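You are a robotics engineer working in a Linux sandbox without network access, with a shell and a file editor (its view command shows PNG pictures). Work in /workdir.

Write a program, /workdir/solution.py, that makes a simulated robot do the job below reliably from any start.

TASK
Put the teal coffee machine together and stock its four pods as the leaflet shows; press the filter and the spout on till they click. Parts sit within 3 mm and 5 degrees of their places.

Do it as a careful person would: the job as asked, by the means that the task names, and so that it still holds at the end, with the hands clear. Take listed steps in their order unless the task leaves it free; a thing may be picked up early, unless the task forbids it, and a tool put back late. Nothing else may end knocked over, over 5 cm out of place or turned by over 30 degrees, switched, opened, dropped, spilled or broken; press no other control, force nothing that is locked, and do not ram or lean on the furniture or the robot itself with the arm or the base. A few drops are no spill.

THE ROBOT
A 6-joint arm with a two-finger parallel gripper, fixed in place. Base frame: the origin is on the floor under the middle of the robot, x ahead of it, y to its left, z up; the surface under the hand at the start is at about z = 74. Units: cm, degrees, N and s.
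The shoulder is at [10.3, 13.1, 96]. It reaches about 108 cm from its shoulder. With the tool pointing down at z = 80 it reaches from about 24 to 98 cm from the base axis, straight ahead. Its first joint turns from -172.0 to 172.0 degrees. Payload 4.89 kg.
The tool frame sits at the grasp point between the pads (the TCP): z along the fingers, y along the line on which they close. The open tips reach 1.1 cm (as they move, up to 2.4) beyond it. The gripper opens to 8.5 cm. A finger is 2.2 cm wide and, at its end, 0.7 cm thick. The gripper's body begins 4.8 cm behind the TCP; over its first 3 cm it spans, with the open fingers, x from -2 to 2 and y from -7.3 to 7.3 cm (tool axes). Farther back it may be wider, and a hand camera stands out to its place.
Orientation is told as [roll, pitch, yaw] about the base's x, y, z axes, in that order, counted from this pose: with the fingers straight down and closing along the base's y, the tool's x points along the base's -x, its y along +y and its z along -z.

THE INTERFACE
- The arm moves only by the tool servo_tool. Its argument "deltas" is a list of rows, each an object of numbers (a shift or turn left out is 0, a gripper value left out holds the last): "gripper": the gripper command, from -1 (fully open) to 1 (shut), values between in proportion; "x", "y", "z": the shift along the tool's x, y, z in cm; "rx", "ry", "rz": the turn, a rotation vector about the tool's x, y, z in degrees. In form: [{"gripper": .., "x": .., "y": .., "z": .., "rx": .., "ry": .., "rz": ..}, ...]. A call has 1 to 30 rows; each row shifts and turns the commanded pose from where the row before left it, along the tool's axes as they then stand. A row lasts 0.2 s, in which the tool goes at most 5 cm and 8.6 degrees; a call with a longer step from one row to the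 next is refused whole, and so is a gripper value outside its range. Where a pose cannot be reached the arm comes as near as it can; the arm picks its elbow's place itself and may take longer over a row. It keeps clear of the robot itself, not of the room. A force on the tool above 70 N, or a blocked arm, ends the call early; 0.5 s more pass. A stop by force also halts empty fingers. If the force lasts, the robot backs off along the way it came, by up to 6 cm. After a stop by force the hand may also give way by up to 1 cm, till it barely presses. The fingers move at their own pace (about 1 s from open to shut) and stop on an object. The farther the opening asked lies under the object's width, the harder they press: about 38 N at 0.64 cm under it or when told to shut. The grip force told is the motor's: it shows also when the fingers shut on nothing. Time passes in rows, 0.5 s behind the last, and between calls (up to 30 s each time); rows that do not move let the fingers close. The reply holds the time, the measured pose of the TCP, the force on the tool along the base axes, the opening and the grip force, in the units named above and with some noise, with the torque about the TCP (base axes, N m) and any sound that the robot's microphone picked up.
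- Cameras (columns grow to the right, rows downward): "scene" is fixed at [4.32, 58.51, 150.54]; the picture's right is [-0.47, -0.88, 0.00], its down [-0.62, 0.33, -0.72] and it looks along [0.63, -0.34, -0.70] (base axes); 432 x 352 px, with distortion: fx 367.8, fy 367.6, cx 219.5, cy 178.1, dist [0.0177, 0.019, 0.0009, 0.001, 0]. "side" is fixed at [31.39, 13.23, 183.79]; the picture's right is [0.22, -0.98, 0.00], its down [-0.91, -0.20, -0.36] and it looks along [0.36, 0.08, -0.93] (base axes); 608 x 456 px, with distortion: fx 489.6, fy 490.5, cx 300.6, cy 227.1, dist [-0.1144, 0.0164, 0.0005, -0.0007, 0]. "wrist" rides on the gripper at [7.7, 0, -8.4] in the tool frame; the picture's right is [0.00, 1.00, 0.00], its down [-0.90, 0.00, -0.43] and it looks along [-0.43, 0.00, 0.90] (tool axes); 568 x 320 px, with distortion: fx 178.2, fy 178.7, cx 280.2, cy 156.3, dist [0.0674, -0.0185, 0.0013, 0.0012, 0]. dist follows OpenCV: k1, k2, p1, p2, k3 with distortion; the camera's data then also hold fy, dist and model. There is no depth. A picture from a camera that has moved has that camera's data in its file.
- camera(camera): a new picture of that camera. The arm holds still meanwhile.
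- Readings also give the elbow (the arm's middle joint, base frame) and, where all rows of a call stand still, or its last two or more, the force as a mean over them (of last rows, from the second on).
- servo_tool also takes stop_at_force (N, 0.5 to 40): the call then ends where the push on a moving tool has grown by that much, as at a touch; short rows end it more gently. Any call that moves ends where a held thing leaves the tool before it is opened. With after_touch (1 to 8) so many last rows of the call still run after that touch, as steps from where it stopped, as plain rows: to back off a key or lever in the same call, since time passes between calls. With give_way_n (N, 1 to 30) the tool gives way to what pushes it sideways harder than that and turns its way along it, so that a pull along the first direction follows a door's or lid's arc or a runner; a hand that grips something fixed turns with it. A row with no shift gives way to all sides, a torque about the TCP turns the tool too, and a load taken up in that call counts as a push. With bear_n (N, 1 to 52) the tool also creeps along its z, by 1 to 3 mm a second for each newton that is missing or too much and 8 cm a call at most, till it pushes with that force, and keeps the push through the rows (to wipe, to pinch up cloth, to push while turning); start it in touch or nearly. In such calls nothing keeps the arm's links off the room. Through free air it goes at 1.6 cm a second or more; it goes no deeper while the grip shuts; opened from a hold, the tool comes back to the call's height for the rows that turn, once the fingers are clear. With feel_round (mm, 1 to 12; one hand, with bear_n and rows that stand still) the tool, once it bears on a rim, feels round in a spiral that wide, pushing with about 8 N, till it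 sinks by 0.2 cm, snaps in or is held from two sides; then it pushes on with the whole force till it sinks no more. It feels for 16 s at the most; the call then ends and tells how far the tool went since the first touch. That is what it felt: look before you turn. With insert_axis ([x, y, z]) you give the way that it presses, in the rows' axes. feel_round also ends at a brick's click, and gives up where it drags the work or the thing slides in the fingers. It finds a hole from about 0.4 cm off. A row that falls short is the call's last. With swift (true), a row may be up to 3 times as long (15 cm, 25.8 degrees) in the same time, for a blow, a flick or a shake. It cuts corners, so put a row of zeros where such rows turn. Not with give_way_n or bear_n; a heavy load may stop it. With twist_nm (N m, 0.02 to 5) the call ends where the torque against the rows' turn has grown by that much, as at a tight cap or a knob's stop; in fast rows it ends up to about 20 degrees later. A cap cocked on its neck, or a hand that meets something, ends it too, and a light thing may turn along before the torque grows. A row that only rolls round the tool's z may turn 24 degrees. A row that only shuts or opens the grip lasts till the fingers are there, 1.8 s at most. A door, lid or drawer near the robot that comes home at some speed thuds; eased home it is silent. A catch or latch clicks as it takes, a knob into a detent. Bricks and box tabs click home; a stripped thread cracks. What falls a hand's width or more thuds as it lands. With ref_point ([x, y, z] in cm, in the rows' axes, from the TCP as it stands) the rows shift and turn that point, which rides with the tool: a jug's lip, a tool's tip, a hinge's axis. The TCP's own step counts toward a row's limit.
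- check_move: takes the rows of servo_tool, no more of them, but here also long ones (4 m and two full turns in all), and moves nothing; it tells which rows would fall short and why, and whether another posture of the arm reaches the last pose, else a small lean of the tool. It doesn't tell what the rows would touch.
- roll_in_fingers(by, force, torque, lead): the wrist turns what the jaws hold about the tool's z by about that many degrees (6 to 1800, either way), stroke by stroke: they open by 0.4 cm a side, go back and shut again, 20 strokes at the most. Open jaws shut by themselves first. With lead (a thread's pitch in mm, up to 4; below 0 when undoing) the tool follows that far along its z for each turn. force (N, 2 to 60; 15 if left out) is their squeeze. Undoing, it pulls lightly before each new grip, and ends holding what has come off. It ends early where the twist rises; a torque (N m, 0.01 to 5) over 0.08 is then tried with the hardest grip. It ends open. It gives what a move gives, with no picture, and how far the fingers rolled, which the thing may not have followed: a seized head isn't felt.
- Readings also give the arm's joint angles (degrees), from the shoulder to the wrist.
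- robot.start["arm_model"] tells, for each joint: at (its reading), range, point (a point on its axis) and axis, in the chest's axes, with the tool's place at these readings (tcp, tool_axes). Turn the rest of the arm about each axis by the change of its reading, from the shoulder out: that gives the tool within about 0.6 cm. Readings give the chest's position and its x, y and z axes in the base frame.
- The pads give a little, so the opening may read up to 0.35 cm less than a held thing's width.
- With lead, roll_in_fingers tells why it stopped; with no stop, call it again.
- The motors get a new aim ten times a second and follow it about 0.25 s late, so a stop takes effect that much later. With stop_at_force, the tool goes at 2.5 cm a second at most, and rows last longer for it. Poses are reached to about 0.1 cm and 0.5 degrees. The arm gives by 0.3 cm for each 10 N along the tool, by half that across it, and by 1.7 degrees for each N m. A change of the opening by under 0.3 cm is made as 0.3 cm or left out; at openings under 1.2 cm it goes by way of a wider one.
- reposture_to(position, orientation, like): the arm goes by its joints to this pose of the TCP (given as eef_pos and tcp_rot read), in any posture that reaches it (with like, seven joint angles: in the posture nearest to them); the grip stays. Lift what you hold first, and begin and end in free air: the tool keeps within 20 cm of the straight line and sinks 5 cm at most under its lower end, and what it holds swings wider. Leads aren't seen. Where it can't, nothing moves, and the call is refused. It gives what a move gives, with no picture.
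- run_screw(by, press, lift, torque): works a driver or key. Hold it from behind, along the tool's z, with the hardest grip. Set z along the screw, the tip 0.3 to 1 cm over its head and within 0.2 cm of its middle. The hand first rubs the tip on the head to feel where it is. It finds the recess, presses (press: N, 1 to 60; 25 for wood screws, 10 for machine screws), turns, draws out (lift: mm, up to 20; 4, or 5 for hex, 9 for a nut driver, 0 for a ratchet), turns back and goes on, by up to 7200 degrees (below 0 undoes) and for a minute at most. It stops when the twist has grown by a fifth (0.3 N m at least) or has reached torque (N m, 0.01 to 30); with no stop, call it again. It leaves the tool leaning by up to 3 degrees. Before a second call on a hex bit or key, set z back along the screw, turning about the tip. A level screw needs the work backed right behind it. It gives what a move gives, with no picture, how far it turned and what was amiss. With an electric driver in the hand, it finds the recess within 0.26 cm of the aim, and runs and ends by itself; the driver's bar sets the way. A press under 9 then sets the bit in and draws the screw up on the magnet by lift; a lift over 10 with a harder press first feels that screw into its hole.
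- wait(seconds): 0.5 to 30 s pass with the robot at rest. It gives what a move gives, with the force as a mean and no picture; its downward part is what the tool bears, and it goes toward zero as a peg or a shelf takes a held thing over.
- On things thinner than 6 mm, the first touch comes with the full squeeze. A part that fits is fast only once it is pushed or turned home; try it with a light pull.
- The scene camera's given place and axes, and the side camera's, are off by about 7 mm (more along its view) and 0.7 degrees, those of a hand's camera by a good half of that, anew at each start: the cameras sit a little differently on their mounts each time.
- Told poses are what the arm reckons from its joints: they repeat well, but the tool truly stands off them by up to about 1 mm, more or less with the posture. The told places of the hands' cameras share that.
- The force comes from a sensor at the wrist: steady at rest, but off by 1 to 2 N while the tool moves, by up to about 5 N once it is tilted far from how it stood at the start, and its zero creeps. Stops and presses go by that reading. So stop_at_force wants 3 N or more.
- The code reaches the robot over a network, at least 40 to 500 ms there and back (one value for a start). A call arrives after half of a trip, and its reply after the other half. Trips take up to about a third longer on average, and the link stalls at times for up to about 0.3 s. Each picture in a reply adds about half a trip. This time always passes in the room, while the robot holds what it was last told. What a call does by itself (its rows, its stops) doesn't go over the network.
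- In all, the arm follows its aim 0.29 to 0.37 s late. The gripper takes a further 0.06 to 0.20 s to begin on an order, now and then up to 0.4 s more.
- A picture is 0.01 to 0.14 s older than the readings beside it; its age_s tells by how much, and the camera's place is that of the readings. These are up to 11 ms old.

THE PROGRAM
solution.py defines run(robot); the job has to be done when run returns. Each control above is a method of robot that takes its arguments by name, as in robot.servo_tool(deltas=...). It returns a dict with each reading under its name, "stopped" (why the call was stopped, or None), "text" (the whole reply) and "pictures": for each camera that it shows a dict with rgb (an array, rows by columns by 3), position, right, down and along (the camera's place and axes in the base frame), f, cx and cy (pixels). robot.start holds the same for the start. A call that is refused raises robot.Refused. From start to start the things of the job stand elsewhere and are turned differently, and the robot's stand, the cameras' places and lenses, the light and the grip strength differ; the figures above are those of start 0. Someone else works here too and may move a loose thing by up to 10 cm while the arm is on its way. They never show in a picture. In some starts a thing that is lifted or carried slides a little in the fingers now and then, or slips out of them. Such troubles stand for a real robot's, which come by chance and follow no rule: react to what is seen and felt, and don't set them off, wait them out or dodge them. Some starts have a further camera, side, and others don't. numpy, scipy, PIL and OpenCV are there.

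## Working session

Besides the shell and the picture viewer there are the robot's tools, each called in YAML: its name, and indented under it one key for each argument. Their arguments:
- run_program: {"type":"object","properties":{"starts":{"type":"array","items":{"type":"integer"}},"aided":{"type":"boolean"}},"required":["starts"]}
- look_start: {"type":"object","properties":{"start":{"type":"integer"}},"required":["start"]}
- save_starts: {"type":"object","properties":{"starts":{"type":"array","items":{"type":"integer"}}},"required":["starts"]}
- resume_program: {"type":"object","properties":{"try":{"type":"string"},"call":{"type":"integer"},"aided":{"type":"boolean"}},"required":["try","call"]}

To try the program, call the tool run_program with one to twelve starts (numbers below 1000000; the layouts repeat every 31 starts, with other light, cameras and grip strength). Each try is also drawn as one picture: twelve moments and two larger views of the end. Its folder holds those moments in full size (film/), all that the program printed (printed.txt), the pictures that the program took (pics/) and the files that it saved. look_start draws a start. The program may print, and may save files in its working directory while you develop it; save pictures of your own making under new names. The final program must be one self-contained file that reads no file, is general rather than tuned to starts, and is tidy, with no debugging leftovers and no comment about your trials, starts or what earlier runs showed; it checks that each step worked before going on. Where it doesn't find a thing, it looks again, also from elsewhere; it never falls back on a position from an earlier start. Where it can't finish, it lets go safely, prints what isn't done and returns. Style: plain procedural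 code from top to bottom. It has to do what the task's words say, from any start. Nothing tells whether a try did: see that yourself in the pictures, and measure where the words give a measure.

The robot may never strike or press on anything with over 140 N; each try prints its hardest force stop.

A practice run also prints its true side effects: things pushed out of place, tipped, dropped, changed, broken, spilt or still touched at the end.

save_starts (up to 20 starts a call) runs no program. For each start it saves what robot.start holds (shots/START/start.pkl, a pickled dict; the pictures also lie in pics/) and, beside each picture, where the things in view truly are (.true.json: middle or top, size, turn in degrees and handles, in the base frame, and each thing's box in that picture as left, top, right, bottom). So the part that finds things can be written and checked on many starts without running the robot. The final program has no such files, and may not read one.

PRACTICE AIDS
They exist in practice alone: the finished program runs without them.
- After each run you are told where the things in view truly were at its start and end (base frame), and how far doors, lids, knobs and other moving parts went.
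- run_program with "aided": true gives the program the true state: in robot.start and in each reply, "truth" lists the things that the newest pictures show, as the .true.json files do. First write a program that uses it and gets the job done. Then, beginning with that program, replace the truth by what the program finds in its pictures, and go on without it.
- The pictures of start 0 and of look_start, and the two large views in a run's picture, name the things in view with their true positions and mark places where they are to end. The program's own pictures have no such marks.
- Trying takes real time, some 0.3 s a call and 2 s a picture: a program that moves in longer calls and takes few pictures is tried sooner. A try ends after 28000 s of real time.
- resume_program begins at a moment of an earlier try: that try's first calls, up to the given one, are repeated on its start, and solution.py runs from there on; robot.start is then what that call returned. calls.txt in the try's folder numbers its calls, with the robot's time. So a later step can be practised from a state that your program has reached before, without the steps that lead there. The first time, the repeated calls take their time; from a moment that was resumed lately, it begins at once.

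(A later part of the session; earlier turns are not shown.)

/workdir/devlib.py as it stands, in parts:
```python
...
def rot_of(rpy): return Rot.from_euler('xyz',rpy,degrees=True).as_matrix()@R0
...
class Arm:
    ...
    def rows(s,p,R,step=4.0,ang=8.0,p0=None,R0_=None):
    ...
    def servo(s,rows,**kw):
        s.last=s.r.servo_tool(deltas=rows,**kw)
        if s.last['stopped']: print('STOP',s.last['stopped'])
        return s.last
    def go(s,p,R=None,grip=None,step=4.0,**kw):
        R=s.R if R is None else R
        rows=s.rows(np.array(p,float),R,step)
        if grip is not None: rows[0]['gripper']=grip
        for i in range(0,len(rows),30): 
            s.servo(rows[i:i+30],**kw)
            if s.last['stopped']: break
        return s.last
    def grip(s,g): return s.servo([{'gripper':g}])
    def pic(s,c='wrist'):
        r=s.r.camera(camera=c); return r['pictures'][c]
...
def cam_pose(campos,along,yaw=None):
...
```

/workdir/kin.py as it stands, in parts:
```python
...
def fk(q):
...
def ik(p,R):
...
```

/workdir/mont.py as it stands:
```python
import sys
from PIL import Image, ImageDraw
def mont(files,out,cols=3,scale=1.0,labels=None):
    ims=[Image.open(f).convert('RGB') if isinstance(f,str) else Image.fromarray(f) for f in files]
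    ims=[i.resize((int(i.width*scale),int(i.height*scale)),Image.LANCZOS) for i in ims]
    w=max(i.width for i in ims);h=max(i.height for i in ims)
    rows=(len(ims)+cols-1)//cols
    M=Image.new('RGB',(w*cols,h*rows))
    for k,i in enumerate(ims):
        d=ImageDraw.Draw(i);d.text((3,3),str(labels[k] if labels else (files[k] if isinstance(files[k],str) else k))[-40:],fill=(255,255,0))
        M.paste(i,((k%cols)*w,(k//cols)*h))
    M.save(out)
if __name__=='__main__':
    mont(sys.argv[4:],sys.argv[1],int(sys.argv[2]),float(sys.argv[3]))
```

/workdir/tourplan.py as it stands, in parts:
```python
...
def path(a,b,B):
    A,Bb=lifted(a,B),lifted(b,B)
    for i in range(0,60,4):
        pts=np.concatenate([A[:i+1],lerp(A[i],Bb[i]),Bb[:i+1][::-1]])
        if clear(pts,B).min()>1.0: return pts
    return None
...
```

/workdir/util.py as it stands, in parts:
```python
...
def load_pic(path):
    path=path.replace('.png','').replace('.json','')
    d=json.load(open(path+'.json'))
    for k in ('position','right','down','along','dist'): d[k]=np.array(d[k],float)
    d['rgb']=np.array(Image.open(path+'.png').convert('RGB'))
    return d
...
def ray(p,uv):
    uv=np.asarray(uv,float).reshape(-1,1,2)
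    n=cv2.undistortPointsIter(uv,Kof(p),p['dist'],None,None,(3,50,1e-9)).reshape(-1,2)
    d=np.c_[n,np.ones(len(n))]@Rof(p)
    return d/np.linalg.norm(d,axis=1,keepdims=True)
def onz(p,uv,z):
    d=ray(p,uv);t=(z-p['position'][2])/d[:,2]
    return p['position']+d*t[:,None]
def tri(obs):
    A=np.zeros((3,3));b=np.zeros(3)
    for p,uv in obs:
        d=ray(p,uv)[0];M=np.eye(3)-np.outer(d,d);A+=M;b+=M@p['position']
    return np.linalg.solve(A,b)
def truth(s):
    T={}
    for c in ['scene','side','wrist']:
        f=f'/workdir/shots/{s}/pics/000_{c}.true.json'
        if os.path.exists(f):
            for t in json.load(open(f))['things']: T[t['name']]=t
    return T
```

View /workdir/v/b.png

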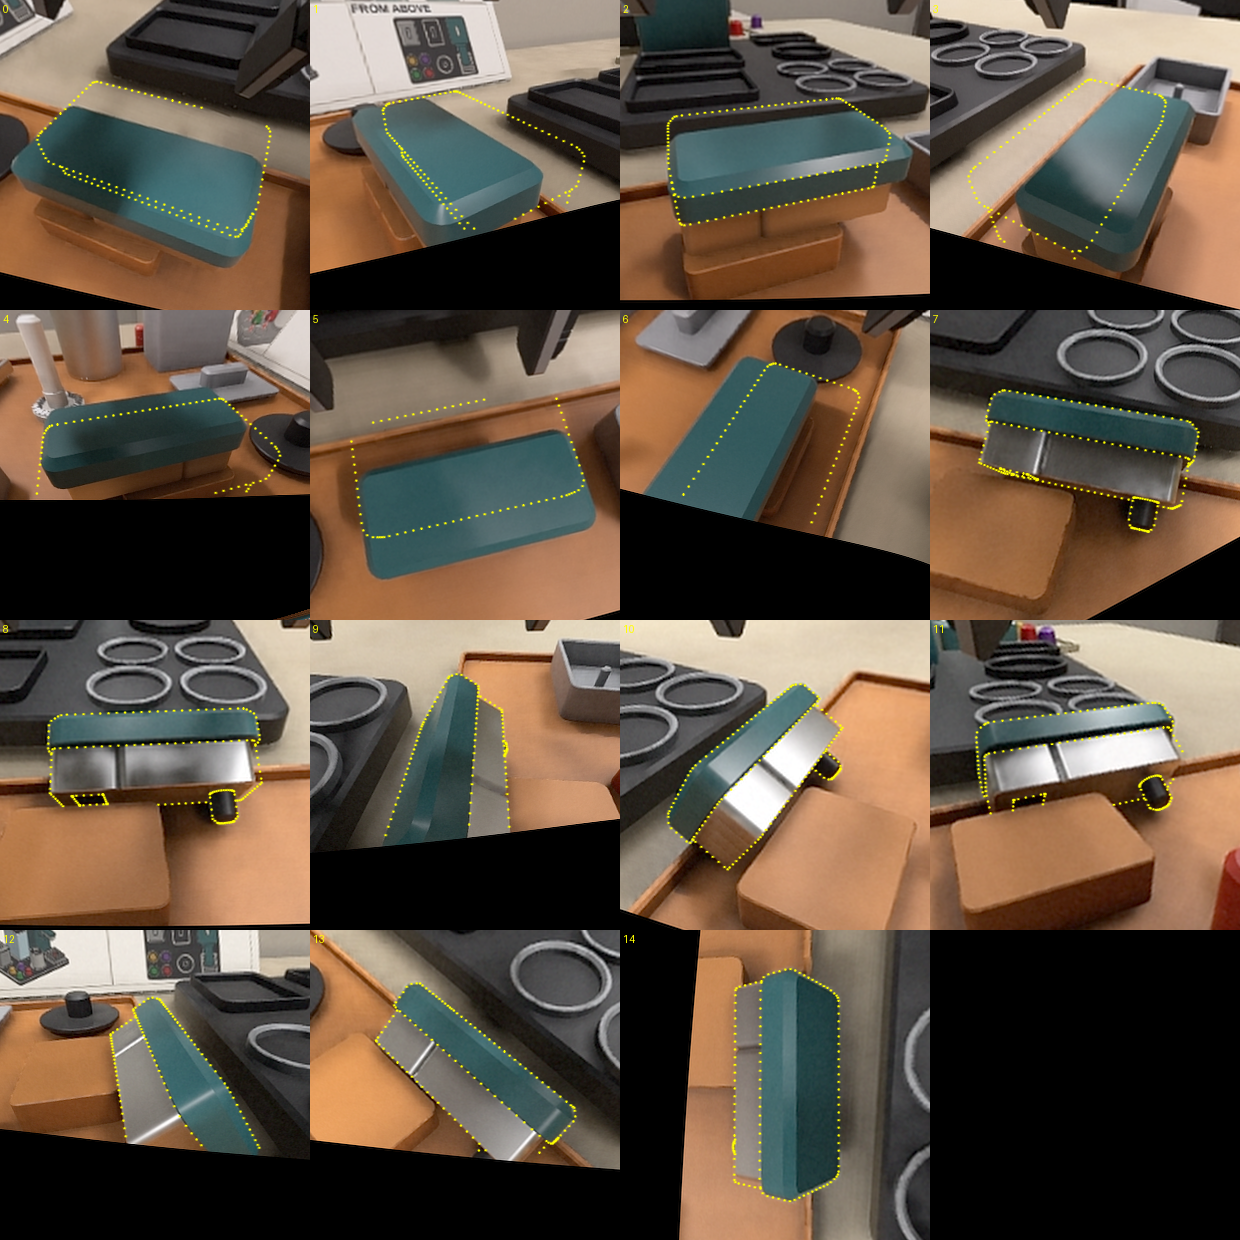

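```bash
cd /workdir
python3 mont.py v/a.png 3 1 shots/0/pics/000_side.png shots/3/pics/000_side.png shots/12/pics/000_side.png shots/0/pics/000_scene.png shots/3/pics/000_scene.png shots/12/pics/000_scene.png shots/0/pics/000_wrist.png shots/3/pics/000_wrist.png shots/12/pics/000_wrist.png; cat leaf.py | head -40; python3 - <<'E'
import sys; sys.path.insert(0,'/workdir')
from util import *
for s in range(31):
    T=truth(s);m=T['teal coffee machine'];t=T.get('clear water tank')
    c=np.array(t['centre'][:2])-[6,0];b=np.degrees(np.arctan2(c[1],c[0]))
    mc=np.array(m['centre'][:2])-[6,0]
    print(s,'machine r %.0f b %.0f yaw %.0f'%(np.linalg.norm(mc),np.degrees(np.arctan2(mc[1],mc[0])),m['yaw']),'| tank r %.1f b %.0f long axis vs radial %.0f'%(np.linalg.norm(c),b,(t['yaw']+90-b+90)%180-90), t['size'],len(T))
E
```

```text
from util import *
from mont import mont
TR=np.array([91.13,47.54,100.25]);BR=np.array([80.54,36.84,74.26]);BL=np.array([50.5,66.2,74.23])
fs=sorted(glob.glob('runs/003_start0/pics/0*_wrist.png'))[1:]
def rect(p,u0,u1,v0,v1,res=40):
    U,V=np.meshgrid(np.linspace(u0,u1,int((u1-u0)*42*res)),np.linspace(v1,v0,int((v1-v0)*30*res)))
    X=BL+U[...,None]*(BR-BL)+V[...,None]*(TR-BR)
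    uv=project(p,X).astype(np.float32)
    return cv2.remap(p['rgb'],uv[...,0],uv[...,1],cv2.INTER_LANCZOS4)
ims=[]
for f,u in zip(fs[:5],(0.1,0.3,0.5,0.7,0.9)):
    ims.append(rect(load_pic(f),u-.16,u+.16,0.3,0.95,45))
mont(ims,'v/a.png',3)
ims=[]
for f,u in zip(fs[5:10],(0.1,0.3,0.5,0.7,0.9)):
    ims.append(rect(load_pic(f),u-.16,u+.16,0.0,0.65,45))
mont(ims,'v/b.png',3)
0 machine r 67 b 14 yaw 130 | tank r 101.9 b -2 long axis vs radial 47 [5.8, 9.4, 14.0] 16
1 machine r 66 b 14 yaw 34 | tank r 106.3 b -3 long axis vs radial 45 [5.8, 9.4, 14.0] 16
2 machine r 71 b 19 yaw -44 | tank r 106.1 b 3 long axis vs radial 56 [5.8, 9.4, 14.0] 16
3 machine r 65 b 26 yaw -47 | tank r 100.2 b 8 long axis vs radial 45 [5.8, 9.4, 14.0] 16
4 machine r 68 b 18 yaw -42 | tank r 106.3 b 4 long axis vs radial 50 [5.8, 9.4, 14.0] 16
5 machine r 79 b 23 yaw -41 | tank r 105.5 b 3 long axis vs radial 44 [5.8, 9.4, 14.0] 16
6 machine r 63 b -33 yaw -10 | tank r 99.1 b -49 long axis vs radial 59 [5.8, 9.4, 14.0] 16
7 machine r 65 b -36 yaw -89 | tank r 105.8 b -50 long axis vs radial 52 [5.8, 9.4, 14.0] 16
8 machine r 66 b 18 yaw 49 | tank r 107.3 b 3 long axis vs radial 44 [5.8, 9.4, 14.0] 16
9 machine r 72 b 11 yaw -38 | tank r 103.1 b -3 long axis vs radial 39 [5.8, 9.4, 14.0] 16
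10 machine r 66 b 24 yaw -44 | tank r 98.6 b 4 long axis vs radial 41 [5.8, 9.4, 14.0] 16
11 machine r 61 b -30 yaw -90 | tank r 94.2 b -48 long axis vs radial 54 [5.8, 9.4, 14.0] 16
12 machine r 65 b 17 yaw -45 | tank r 101.3 b -1 long axis vs radial 43 [5.8, 9.4, 14.0] 16
13 machine r 63 b -38 yaw -95 | tank r 100.7 b -51 long axis vs radial 51 [5.8, 9.4, 14.0] 16
14 machine r 74 b 25 yaw -45 | tank r 98.9 b 4 long axis vs radial 44 [5.8, 9.4, 14.0] 16
15 machine r 70 b 15 yaw -49 | tank r 100.6 b -0 long axis vs radial -19 [5.8, 9.4, 14.0] 16
16 machine r 66 b 22 yaw -50 | tank r 103.7 b 4 long axis vs radial 47 [5.8, 9.4, 14.0] 16
17 machine r 60 b 20 yaw 49 | tank r 101.0 b 4 long axis vs radial 45 [5.8, 9.4, 14.0] 16
18 machine r 65 b 13 yaw 23 | tank r 107.7 b -1 long axis vs radial 36 [5.8, 9.4, 14.0] 16
19 machine r 72 b 26 yaw 34 | tank r 102.4 b 6 long axis vs radial 39 [5.8, 9.4, 14.0] 16
20 machine r 68 b 24 yaw -48 | tank r 101.3 b 5 long axis vs radial 38 [5.8, 9.4, 14.0] 16
21 machine r 68 b 24 yaw -43 | tank r 98.0 b 4 long axis vs radial 38 [5.8, 9.4, 14.0] 16
22 machine r 78 b 22 yaw -43 | tank r 108.5 b 3 long axis vs radial 34 [5.8, 9.4, 14.0] 16
23 machine r 67 b 19 yaw -46 | tank r 98.3 b 0 long axis vs radial 45 [5.8, 9.4, 14.0] 16
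24 machine r 58 b -12 yaw 180 | tank r 81.6 b -34 long axis vs radial -22 [5.8, 9.4, 14.0] 16
25 machine r 70 b 24 yaw -38 | tank r 100.0 b 3 long axis vs radial 47 [5.8, 9.4, 14.0] 16
26 machine r 64 b 22 yaw -40 | tank r 94.9 b 2 long axis vs radial 43 [5.8, 9.4, 14.0] 16
27 machine r 61 b -36 yaw -171 | tank r 96.8 b -49 long axis vs radial 49 [5.8, 9.4, 14.0] 16
28 machine r 63 b -39 yaw -168 | tank r 99.0 b -50 long axis vs radial 25 [5.8, 9.4, 14.0] 16
29 machine r 64 b 17 yaw -44 | tank r 98.3 b 0 long axis vs radial 45 [5.8, 9.4, 14.0] 16
30 machine r 71 b 25 yaw -49 | tank r 98.3 b 4 long axis vs radial 48 [5.8, 9.4, 14.0] 16
```

View /workdir/v/a.png

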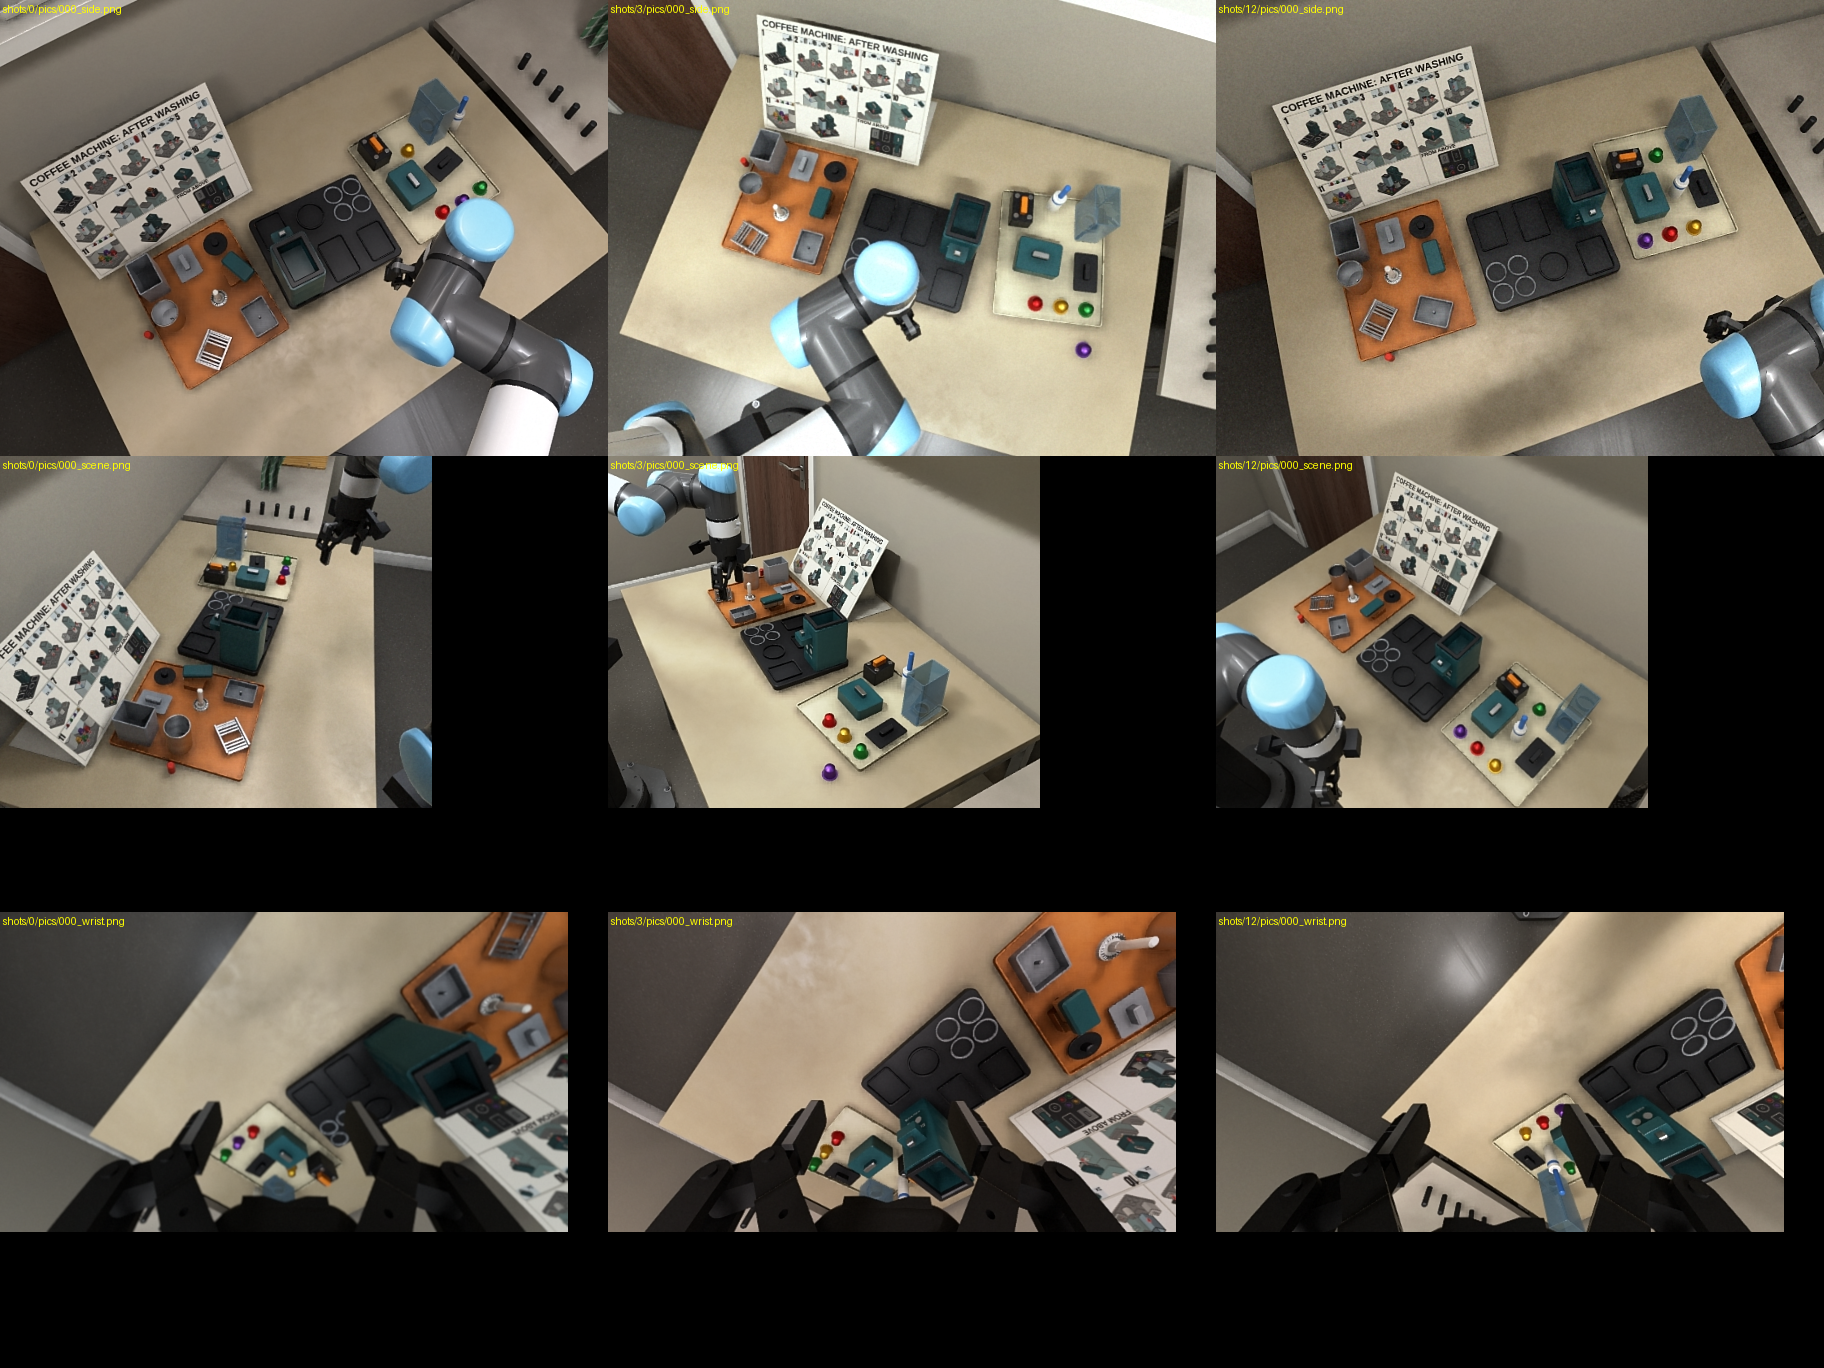

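```bash
cd /workdir && cat > solution.py <<'E'
import sys; sys.path.insert(0,'/workdir')
from devlib import *
from kin import fk,ik
import time,os
def err(A,p,R): return np.round(A.p-p,3),np.round(np.degrees(Rot.from_matrix(A.R@R.T).as_rotvec()),2)
def follow(A,Q,step=3.5):
    P,R,_=fk(Q);p,r=A.p,A.R;rows=[];i=0
    while i<len(P):
        j=i
        while j+1<len(P) and np.linalg.norm(P[j+1]-p)<step and np.degrees(Rot.from_matrix(r.T@R[j+1]).magnitude())<7.5: j+=1
        rows+=A.rows(P[j],R[j],p0=p,R0_=r);p,r=P[j],R[j];i=j+1
    for i in range(0,len(rows),30): A.servo(rows[i:i+30])
    print('arrive',A.last['clock'],*err(A,P[-1],R[-1]),np.round(np.array(A.last['joint angles'])[[0,1,3,4,5,6]]-np.degrees(Q[-1]),1),A.last['force'])
    return P[-1],R[-1]
def run(robot):
    A=Arm(robot)
    print(os.cpu_count(),os.getcwd(),robot.start['text'][:1500])
    p=np.array([60,5,105.]);R=rot_of([10,-15,60])
    A.go(p,R);print('go',A.last['clock'],*err(A,p,R));print(A.last['text'],A.last['pictures'].keys())
    for k in range(3): A.servo([{'x':0}]*2);print('zero',A.last['clock'],*err(A,p,R))
    for k in range(3): A.go(p,R);print('fix',A.last['clock'],*err(A,p,R))
    for k in range(3): A.servo([{'x':0.03,'ry':0.1}]);print('tiny',A.last['clock'],*err(A,p,R))
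    for g in (-.75,-.5,-.25,0,.25,.5,.6,.7,.8,.9,.6,0,-.5,-1):
        A.grip(g);print(g,A.last['clock'],A.last['gripper_width'],round(8.5*(1-g)/2,2))
    q=ik(A.p,A.R)[0]
    for q3 in (30,15,10,6,3,1):
        q2=np.radians([-12,84-q3/2,q3,84+q3/2-(-10+30),70,0]);
        p,R=follow(A,np.linspace(q,q2,200));q=q2
        print(q3,np.round(p,1),np.round(R[:,2],2))
        for k in range(2): A.go(p,R);print('  fix',A.last['clock'],*err(A,p,R),A.last['joint angles'])
    print(A.last['text'])
    q2=ik(np.array([55,10,110.]),rot_of([0,0,0]))[0];follow(A,np.linspace(q,q2,200));q=q2
    for c in ([60,20,122],[50,30,118],[70,5,128]):
        P,R=cam_pose(c,[.7,.7,0.1],45+180)
        q2,ok=ik(P,R);print(ok,np.degrees(q2))
        follow(A,np.linspace(q,q2,200));q=q2;A.pic()
E
python3 - <<'E'
import sys; sys.path.insert(0,'/workdir')
from devlib import *
from kin import *
for q3 in (30,15,10,6,3,1):
    q2=np.radians([-12,84-q3/2,q3,84+q3/2-(-10+30),70,0]);P,R,_=fk(q2);print(P.round(1),R[:,2].round(2))
for c in ([60,20,122],[50,30,118],[70,5,128]):
  for y in (45,225):
    P,R=cam_pose(c,[.7,.7,0.1],y);q2,ok=ik(P,R);print(y,P.round(),ok,np.degrees(q2).round())
E
```

```text
[88.8  4.6 80.3] [-0.24  0.4  -0.88]
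[90.8  4.1 80.1] [-0.24  0.4  -0.88]
[91.2  4.  80. ] [-0.24  0.4  -0.88]
[91.4  4.  79.9] [-0.24  0.4  -0.88]
[91.5  4.  79.8] [-0.24  0.4  -0.88]
[91.6  4.  79.8] [-0.24  0.4  -0.88]
45 [ 67.  27. 126.] True [ -3.   4. 105. 171.  46. -20.]
225 [ 68.  28. 120.] False [  -0.   40.   98.  268.   53. -152.]
45 [ 57.  37. 122.] True [ 12.  -0. 116. 183.  59. -12.]
225 [ 58.  38. 116.] False [  14.   40.  109.  274.   64. -163.]
45 [ 77.  12. 132.] True [-18.  12.  85. 149.  33. -33.]
225 [ 78.  13. 126.] True [ -15.   44.   76.  261.   42. -138.]
```

```bash
cd /workdir && sed -i 's/q2=np.radians(\[-12,84-q3\/2,q3,84+q3\/2-(-10+30),70,0\]);/q2=np.radians([-18,78-q3\/2,q3,78+q3\/2+45,70,0])/; s/45+180)/45)/; s/\[70,5,128\]/[60,0,128]/' solution.py && python3 - <<'E'
import sys; sys.path.insert(0,'/workdir')
from kin import *
for q3 in (30,15,1):
    q2=np.radians([-18,78-q3/2,q3,78+q3/2+45,70,0]);P,R,_=fk(q2);print(P.round(1),R[:,2].round(2))
E
grep -n "radians" solution.py
```

```text
[108.  -10.3 104.2] [ 0.74  0.12 -0.66]
[110.  -11.  104.3] [ 0.74  0.12 -0.66]
[110.7 -11.2 104. ] [ 0.74  0.12 -0.66]
27:        q2=np.radians([-18,78-q3/2,q3,78+q3/2+45,70,0])
```

run_program:
  starts: [0]

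```text
start 0: the program ran to its end; ended at 67 s after 49 calls; force stops 0; side effects: none; picture: runs/006_start0/film.png
truly, at the start (base frame, cm): teal coffee machine middle [71.4, 16.7, 82.5], turned 130.0 degrees; drip tray middle [50.1, 27.0, 75.5], turned -45.0 degrees; red float middle [40.5, 50.0, 75.4], turned 172.0 degrees; cup grid middle [40.9, 34.9, 75.3], turned -96.0 degrees; grey pod box middle [52.3, 53.0, 78.4], turned -45.0 degrees; grey box lid middle [58.3, 47.0, 75.5], turned -45.0 degrees; frother jug middle [45.3, 46.0, 78.1], turned -45.0 degrees; frother whisk middle [52.3, 37.1, 77.5], turned -18.0 degrees; round frother lid middle [64.6, 41.5, 75.6], turned -45.0 degrees; clear water tank middle [107.8, -3.2, 81.4], turned -45.0 degrees; black tank lid middle [97.8, -8.7, 75.5], turned 55.0 degrees; brew unit middle [96.2, 9.2, 77.7], turned -45.0 degrees; teal machine hood middle [89.3, -1.2, 76.9], turned -45.0 degrees; gold coffee pod middle [99.6, 0.7, 75.8], turned -134.0 degrees; purple coffee pod middle [88.5, -14.6, 75.8], turned 165.0 degrees; green coffee pod middle [93.2, -18.7, 75.8], turned -45.0 degrees
truly, at the end (base frame, cm): teal coffee machine middle [71.4, 16.7, 82.5], turned 130.0 degrees; drip tray middle [50.1, 27.0, 75.5], turned -45.0 degrees; red float middle [40.5, 50.0, 75.4], turned 172.0 degrees; cup grid middle [40.9, 34.9, 75.3], turned -96.0 degrees; grey pod box middle [52.3, 53.0, 78.4], turned -45.0 degrees; grey box lid middle [58.3, 47.0, 75.5], turned -45.0 degrees; frother jug middle [45.3, 46.0, 78.1], turned -45.0 degrees; frother whisk middle [52.3, 37.1, 77.5], turned -18.0 degrees; round frother lid middle [64.6, 41.5, 75.6], turned -45.0 degrees; clear water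 tank middle [107.8, -3.2, 81.4], turned -45.0 degrees; black tank lid middle [97.8, -8.7, 75.5], turned 55.0 degrees; brew unit middle [96.2, 9.2, 77.7], turned -45.0 degrees; teal machine hood middle [89.3, -1.2, 76.9], turned -45.0 degrees; gold coffee pod middle [99.6, 0.7, 75.8], turned -134.0 degrees; purple coffee pod middle [88.5, -14.6, 75.8], turned 165.0 degrees; green coffee pod middle [93.2, -18.7, 75.8], turned -45.0 degrees
.034 -0.093] [-0.24  0.18  0.12] [-18.0, 70.9, 0.0, 14.2, 129.9, 70.1, -0.3]
arrive 41.7 [-0.034  0.011  0.086] [-0.24  0.18  0.12] [ 0.   0.  -0.3 -0.5  0.1 -0.3] [0.4, 0.7, -0.8]
10 [110.4 -11.1 104.2] [ 0.74  0.12 -0.66]
  fix 42.7 [ 0.016 -0.009  0.106] [ 0.01 -0.42 -0.36] [-18.0, 72.4, 0.0, 11.4, 129.3, 70.2, 0.4]
  fix 43.7 [ 0.026 -0.029 -0.104] [0.23 0.03 0.11] [-18.1, 73.3, 0.0, 9.6, 127.7, 69.7, 0.0]
arrive 44.8 [-0.082  0.008 -0.043] [0.23 0.03 0.11] [-0.1 -0.9  1.9  0.9 -0.3  0. ] [-0.2, -0.4, -0.6]
6 [110.6 -11.2 104.1] [ 0.74  0.12 -0.66]
  fix 45.8 [0.028 0.048 0.037] [-0.49 -0.16  0.07] [-17.9, 75.0, 0.0, 6.1, 126.2, 70.3, -0.3]
  fix 46.8 [-0.012 -0.052 -0.033] [0.23 0.03 0.11] [-18.1, 75.2, 0.0, 5.7, 125.7, 69.7, 0.0]
arrive 47.9 [-0.007  0.039  0.004] [-0.24  0.18 -0.38] [ 0.2  0.8 -1.9 -1.1  0.6  0.2] [0.8, 0.2, -1.4]
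3 [110.7 -11.2 104.1] [ 0.74  0.12 -0.66]
  fix 48.9 [ 0.023 -0.071  0.004] [ 0.2  -0.07  0.01] [-18.1, 77.4, 0.0, 1.1, 123.6, 69.7, 0.1]
  fix 49.9 [-0.057  0.039  0.014] [0.26 0.12 0.11] [-18.1, 76.3, 0.0, 3.4, 124.5, 69.7, 0.0]
arrive 50.9 [-0.011  0.    -0.025] [-0.43 -0.18  0.15] [ 0.  -1.   2.2  1.3  0.2 -0.4] [-0.1, -0.2, -0.3]
1 [110.7 -11.2 104. ] [ 0.74  0.12 -0.66]
  fix 52.1 [-0.021  0.    -0.035] [ 0.26  0.12 -0.39] [-18.0, 76.9, 0.0, 2.3, 124.2, 70.1, 0.5]
  fix 53.3 [-0.001  0.01   0.025] [ 0.01 -0.42  0.14] [-18.0, 75.9, 0.0, 4.5, 125.7, 69.8, 0.0]
clock: 53.3
eef_pos: [110.71, -11.22, 104.03]
tcp_rot: [20.2, -45.4, -18.0]
force: [0.4, 0.1, -0.8]
moment: [0.04, 0.01, -0.07]
gripper_width: 8.53
finger_force: 0.0
joint angles: [-18.0, 75.9, 0.0, 4.5, 125.7, 69.8, 0.0]
elbow: [45.4, -12.08, 106.4]
joints allow a turn about the tool's z of: [170.0, -170.0]
chest position: [0.01, -0.0, 96.0]
chest axes: [[1.0, 0.0, 0.0], [0.0, 1.0, 0.0], [0.0, 0.0, 1.0]]
arrive 57.9 [ 0.07 -0.08  0.33] [-0.   0.2  0.3] [-0.1  0.2 -0.7 -0.8  0.  -0.4] [0.3, -0.7, 0.7]
True [ -2.65083995   3.98088219 104.85149141 170.84747935  45.90756214
 -20.29125452]
arrive 61.3 [ 0.103 -0.017 -0.129] [-0.03  0.12 -0.21] [ 0.2  0.1 -0.1  0.1  0.4  0.2] [2.5, -0.5, -3.7]
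True [ 12.15837019  -0.22575629 116.12977376 182.82753069  59.29668884
 -12.27283131]
arrive 63.5 [ 0.073 -0.027  0.041] [-0.15  0.   -0.08] [ 0.   0.  -0.1 -0.2  0.2 -0.1] [2.8, -0.1, -2.2]
True [-27.73065504  -3.39363671  99.59531869 135.87160342  25.96574111
 -47.31017028]
arrive 66.9 [-0.037 -0.047  0.031] [ 0.09 -0.04  0.09] [-0.1 -0.1  0.  -0.2 -0.1 -0.1] [2.5, 0.8, -3.2]
```

```bash
cd /workdir && head -90 runs/006_start0/printed.txt; python3 mont.py v/a.png 3 1 runs/006_start0/pics/0[0-9][1-9]*_wrist.png; ls runs/006_start0/pics
```

```text
2 /workdir/runs/006_start0 clock: 0.0
eef_pos: [56.02, -2.42, 103.51]
tcp_rot: [0.0, 0.0, 0.0]
force: [0.0, 0.0, 0.0]
moment: [0.0, 0.0, 0.0]
gripper_width: 8.53
finger_force: 0.0
joint angles: [-18.3, 0.7, 0.0, 105.2, 106.0, 90.0, -18.3]
elbow: [6.69, 0.51, 138.49]
chest position: [0.01, -0.0, 96.0]
chest axes: [[1.0, 0.0, 0.0], [0.0, 1.0, 0.0], [0.0, 0.0, 1.0]]
go 2.3 [ 0.   -0.05  0.02] [-0.06 -0.3   0.02]
clock: 2.3
eef_pos: [60.0, 4.95, 105.02]
tcp_rot: [9.7, -15.1, 60.1]
force: [-0.8, -0.8, -0.8]
moment: [0.15, -0.11, -0.06]
gripper_width: 8.53
finger_force: 0.0
joint angles: [-16.8, 6.4, 0.0, 97.0, 97.0, 73.2, -79.2]
elbow: [10.68, -0.73, 138.2]
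joints allow a turn about the tool's z of: [250.0, -90.0]
chest position: [0.01, -0.0, 96.0]
chest axes: [[1.0, 0.0, 0.0], [0.0, 1.0, 0.0], [0.0, 0.0, 1.0]] dict_keys([])
zero 3.5 [-0.01 -0.07  0.02] [-0.06 -0.3  -0.18]
zero 4.8 [-0.01 -0.07  0.02] [-0.06 -0.3  -0.18]
zero 6.0 [-0.01 -0.07  0.02] [-0.06 -0.3  -0.18]
fix 7.0 [-0.01  0.04 -0.02] [ 0.18  0.12 -0.15]
fix 8.1 [ 0.    0.07 -0.01] [-0.25  0.37  0.35]
fix 9.1 [ 0.01 -0.09  0.04] [-0.06 -0.3  -0.18]
tiny 10.1 [ 0.02 -0.08  0.02] [-0.06 -0.3  -0.18]
tiny 11.1 [ 0.02 -0.08  0.02] [-0.06 -0.3  -0.18]
tiny 12.2 [-0.06 -0.16  0.01] [ 0.03 -0.35 -0.18]
-0.75 13.4 7.44 7.44
-0.5 14.6 6.45 6.38
-0.25 16.0 5.33 5.31
0 17.4 4.25 4.25
0.25 18.7 3.25 3.19
0.5 19.9 2.11 2.12
0.6 21.1 1.71 1.7
0.7 22.3 1.24 1.28
0.8 23.9 0.87 0.85
0.9 25.6 0.37 0.42
0.6 27.0 1.64 1.7
0 28.6 4.25 4.25
-0.5 30.1 6.35 6.38
-1 31.5 8.53 8.5
arrive 35.5 [ 0.019  0.217 -0.134] [-0.17  0.16  0.09] [ 0.2  0.1  0.  -0.2  0.2 -0.1] [0.5, 0.9, -1.1]
30 [108.  -10.3 104.2] [ 0.74  0.12 -0.66]
  fix 36.5 [ 0.029 -0.043 -0.034] [-0.24  0.18  0.12] [-18.0, 63.1, 0.0, 29.7, 137.7, 70.1, -0.3]
  fix 37.6 [ 0.019 -0.043 -0.054] [ 0.2  -0.07  0.11] [-18.1, 63.1, 0.0, 30.0, 138.1, 69.7, 0.0]
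arrive 38.6 [-0.044  0.094  0.077] [0.23 0.03 0.21] [ 0.  -0.2  0.3  0.  -0.3  0. ] [0.3, -0.1, -1.0]
15 [110.  -11.  104.3] [ 0.74  0.12 -0.66]
  fix 39.6 [-0.014 -0.066  0.027] [ 0.2  -0.07 -0.39] [-18.0, 70.4, 0.0, 15.2, 130.8, 70.1, 0.4]
  fix 40.6 [ 0.056  0.034 -0.093] [-0.24  0.18  0.12] [-18.0, 70.9, 0.0, 14.2, 129.9, 70.1, -0.3]
arrive 41.7 [-0.034  0.011  0.086] [-0.24  0.18  0.12] [ 0.   0.  -0.3 -0.5  0.1 -0.3] [0.4, 0.7, -0.8]
10 [110.4 -11.1 104.2] [ 0.74  0.12 -0.66]
  fix 42.7 [ 0.016 -0.009  0.106] [ 0.01 -0.42 -0.36] [-18.0, 72.4, 0.0, 11.4, 129.3, 70.2, 0.4]
  fix 43.7 [ 0.026 -0.029 -0.104] [0.23 0.03 0.11] [-18.1, 73.3, 0.0, 9.6, 127.7, 69.7, 0.0]
arrive 44.8 [-0.082  0.008 -0.043] [0.23 0.03 0.11] [-0.1 -0.9  1.9  0.9 -0.3  0. ] [-0.2, -0.4, -0.6]
6 [110.6 -11.2 104.1] [ 0.74  0.12 -0.66]
  fix 45.8 [0.028 0.048 0.037] [-0.49 -0.16  0.07] [-17.9, 75.0, 0.0, 6.1, 126.2, 70.3, -0.3]
  fix 46.8 [-0.012 -0.052 -0.033] [0.23 0.03 0.11] [-18.1, 75.2, 0.0, 5.7, 125.7, 69.7, 0.0]
arrive 47.9 [-0.007  0.039  0.004] [-0.24  0.18 -0.38] [ 0.2  0.8 -1.9 -1.1  0.6  0.2] [0.8, 0.2, -1.4]
3 [110.7 -11.2 104.1] [ 0.74  0.12 -0.66]
  fix 48.9 [ 0.023 -0.071  0.004] [ 0.2  -0.07  0.01] [-18.1, 77.4, 0.0, 1.1, 123.6, 69.7, 0.1]
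  fix 49.9 [-0.057  0.039  0.014] [0.26 0.12 0.11] [-18.1, 76.3, 0.0, 3.4, 124.5, 69.7, 0.0]
arrive 50.9 [-0.011  0.    -0.025] [-0.43 -0.18  0.15] [ 0.  -1.   2.2  1.3  0.2 -0.4] [-0.1, -0.2, -0.3]
1 [110.7 -11.2 104. ] [ 0.74  0.12 -0.66]
  fix 52.1 [-0.021  0.    -0.035] [ 0.26  0.12 -0.39] [-18.0, 76.9, 0.0, 2.3, 124.2, 70.1, 0.5]
  fix 53.3 [-0.001  0.01   0.025] [ 0.01 -0.42  0.14] [-18.0, 75.9, 0.0, 4.5, 125.7, 69.8, 0.0]
clock: 53.3
eef_pos: [110.71, -11.22, 104.03]
tcp_rot: [20.2, -45.4, -18.0]
force: [0.4, 0.1, -0.8]
moment: [0.04, 0.01, -0.07]
gripper_width: 8.53
finger_force: 0.0
joint angles: [-18.0, 75.9, 0.0, 4.5, 125.7, 69.8, 0.0]
elbow: [45.4, -12.08, 106.4]
joints allow a turn about the tool's z of: [170.0, -170.0]
chest position: [0.01, -0.0, 96.0]
chest axes: [[1.0, 0.0, 0.0], [0.0, 1.0, 0.0], [0.0, 0.0, 1.0]]
arrive 57.9 [ 0.07 -0.08  0.33] [-0.   0.2  0.3] [-0.1  0.2 -0.7 -0.8  0.  -0.4] [0.3, -0.7, 0.7]
True [ -2.65083995   3.98088219 104.85149141 170.84747935  45.90756214
 -20.29125452]
arrive 61.3 [ 0.103 -0.017 -0.129] [-0.03  0.12 -0.21] [ 0.2  0.1 -0.1  0.1  0.4  0.2] [2.5, -0.5, -3.7]
True [ 12.15837019  -0.22575629 116.12977376 182.82753069  59.29668884
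 -12.27283131]
arrive 63.5 [ 0.073 -0.027  0.041] [-0.15  0.   -0.08] [ 0.   0.  -0.1 -0.2  0.2 -0.1] [2.8, -0.1, -2.2]
000_scene.json
000_scene.png
000_side.json
000_side.png
000_wrist.json
000_wrist.png
055_wrist.json
055_wrist.png
058_wrist.json
058_wrist.png
060_wrist.json
060_wrist.png
```

View /workdir/v/a.png

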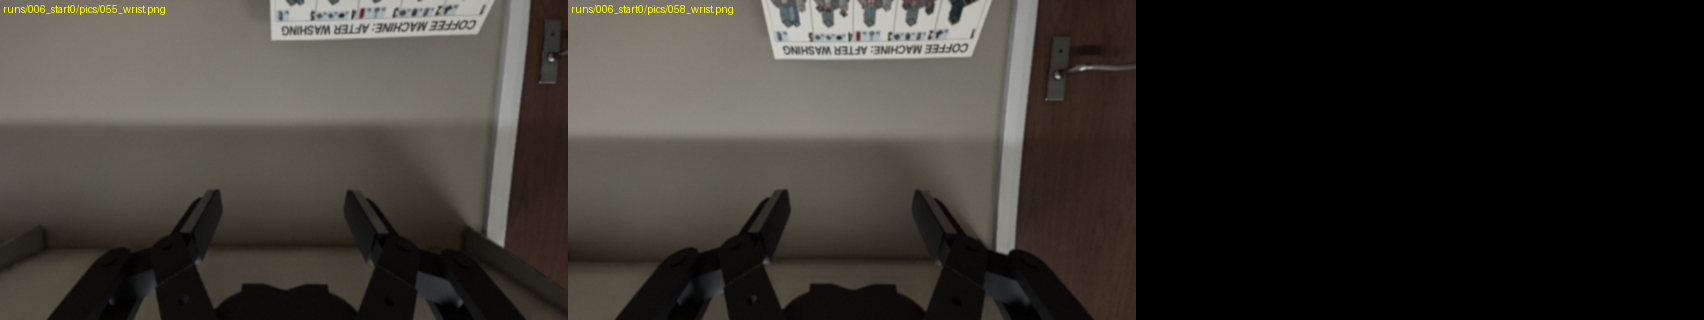

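```bash
cd /workdir
python3 - <<'E'
import sys; sys.path.insert(0,'/workdir')
from util import *
a,b,c=[load_pic(f'runs/006_start0/pics/{k}_wrist') for k in ('055','058','060')]
BR=np.array([80.54,36.84,74.26]);BL=np.array([50.5,66.2,74.23]);ex=(BR-BL)/np.linalg.norm(BR-BL);ey=np.cross([0,0,1],ex)
def loc(P): return np.round([(P-(BL+BR)/2)@ex,(P-(BL+BR)/2)@ey,P[2]],1)
print('bracket tip',loc(tri([(a,(467,228)),(b,(1020-568,250))])))
print('leaflet top right',loc(tri([(a,(271,40)),(b,(774-568,59))])))
print('handle plate',loc(tri([(a,(540,83)),(b,(1046-568,100))])))
for p,uv in ((a,(284,246)),(b,(284,259))):
    d=ray(p,uv)[0]
    for w in (18,20,22,25): print(w,loc(p['position']+d*(w-loc(p['position'])[1])/(d@ey)))
s=load_pic('shots/0/pics/000_side')
print('table back edge',[loc(x) for x in onz(s,[(424,28),(240,127)],74)],'corners',[loc(x) for x in onz(s,[(31,233),(590,245),(130,455)],74)])
for uv in [(0,73),(190,0)]:
    d=ray(s,uv)[0]
    for z in (140,150,155): print(z,loc(onz(s,[uv],z)[0]))
E
python3 mont.py v/a.png 2 1.6 runs/006_start0/pics/055_wrist.png runs/006_start0/pics/060_wrist.png
```

```text
bracket tip [-58.4  45.  159.6]
leaflet top right [ 20.7  15.1 101.1]
handle plate [-44.9  22.6 108.8]
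18 [ 18.   18.  149.7]
20 [ 17.9  20.  151. ]
22 [ 17.9  22.  152.2]
25 [ 17.9  25.  154.1]
18 [  3.7  18.  149.3]
20 [  3.6  20.  150.7]
22 [  3.6  22.  152.1]
25 [  3.6  25.  154.2]
table back edge [array([90.9, 17.8, 74. ]), array([27.9, 17.2, 74. ])] corners [array([-31.1,  20. ,  74. ]), array([ 83.3, -58.3,  74. ]), array([-32.3, -38.7,  74. ])]
140 [ -7.1  -1.5 140. ]
150 [ -5.  -12.9 150. ]
155 [ -3.9 -18.5 155. ]
140 [ 16.7  -4.6 140. ]
150 [ 13.4 -15.3 150. ]
155 [ 11.8 -20.6 155. ]
```

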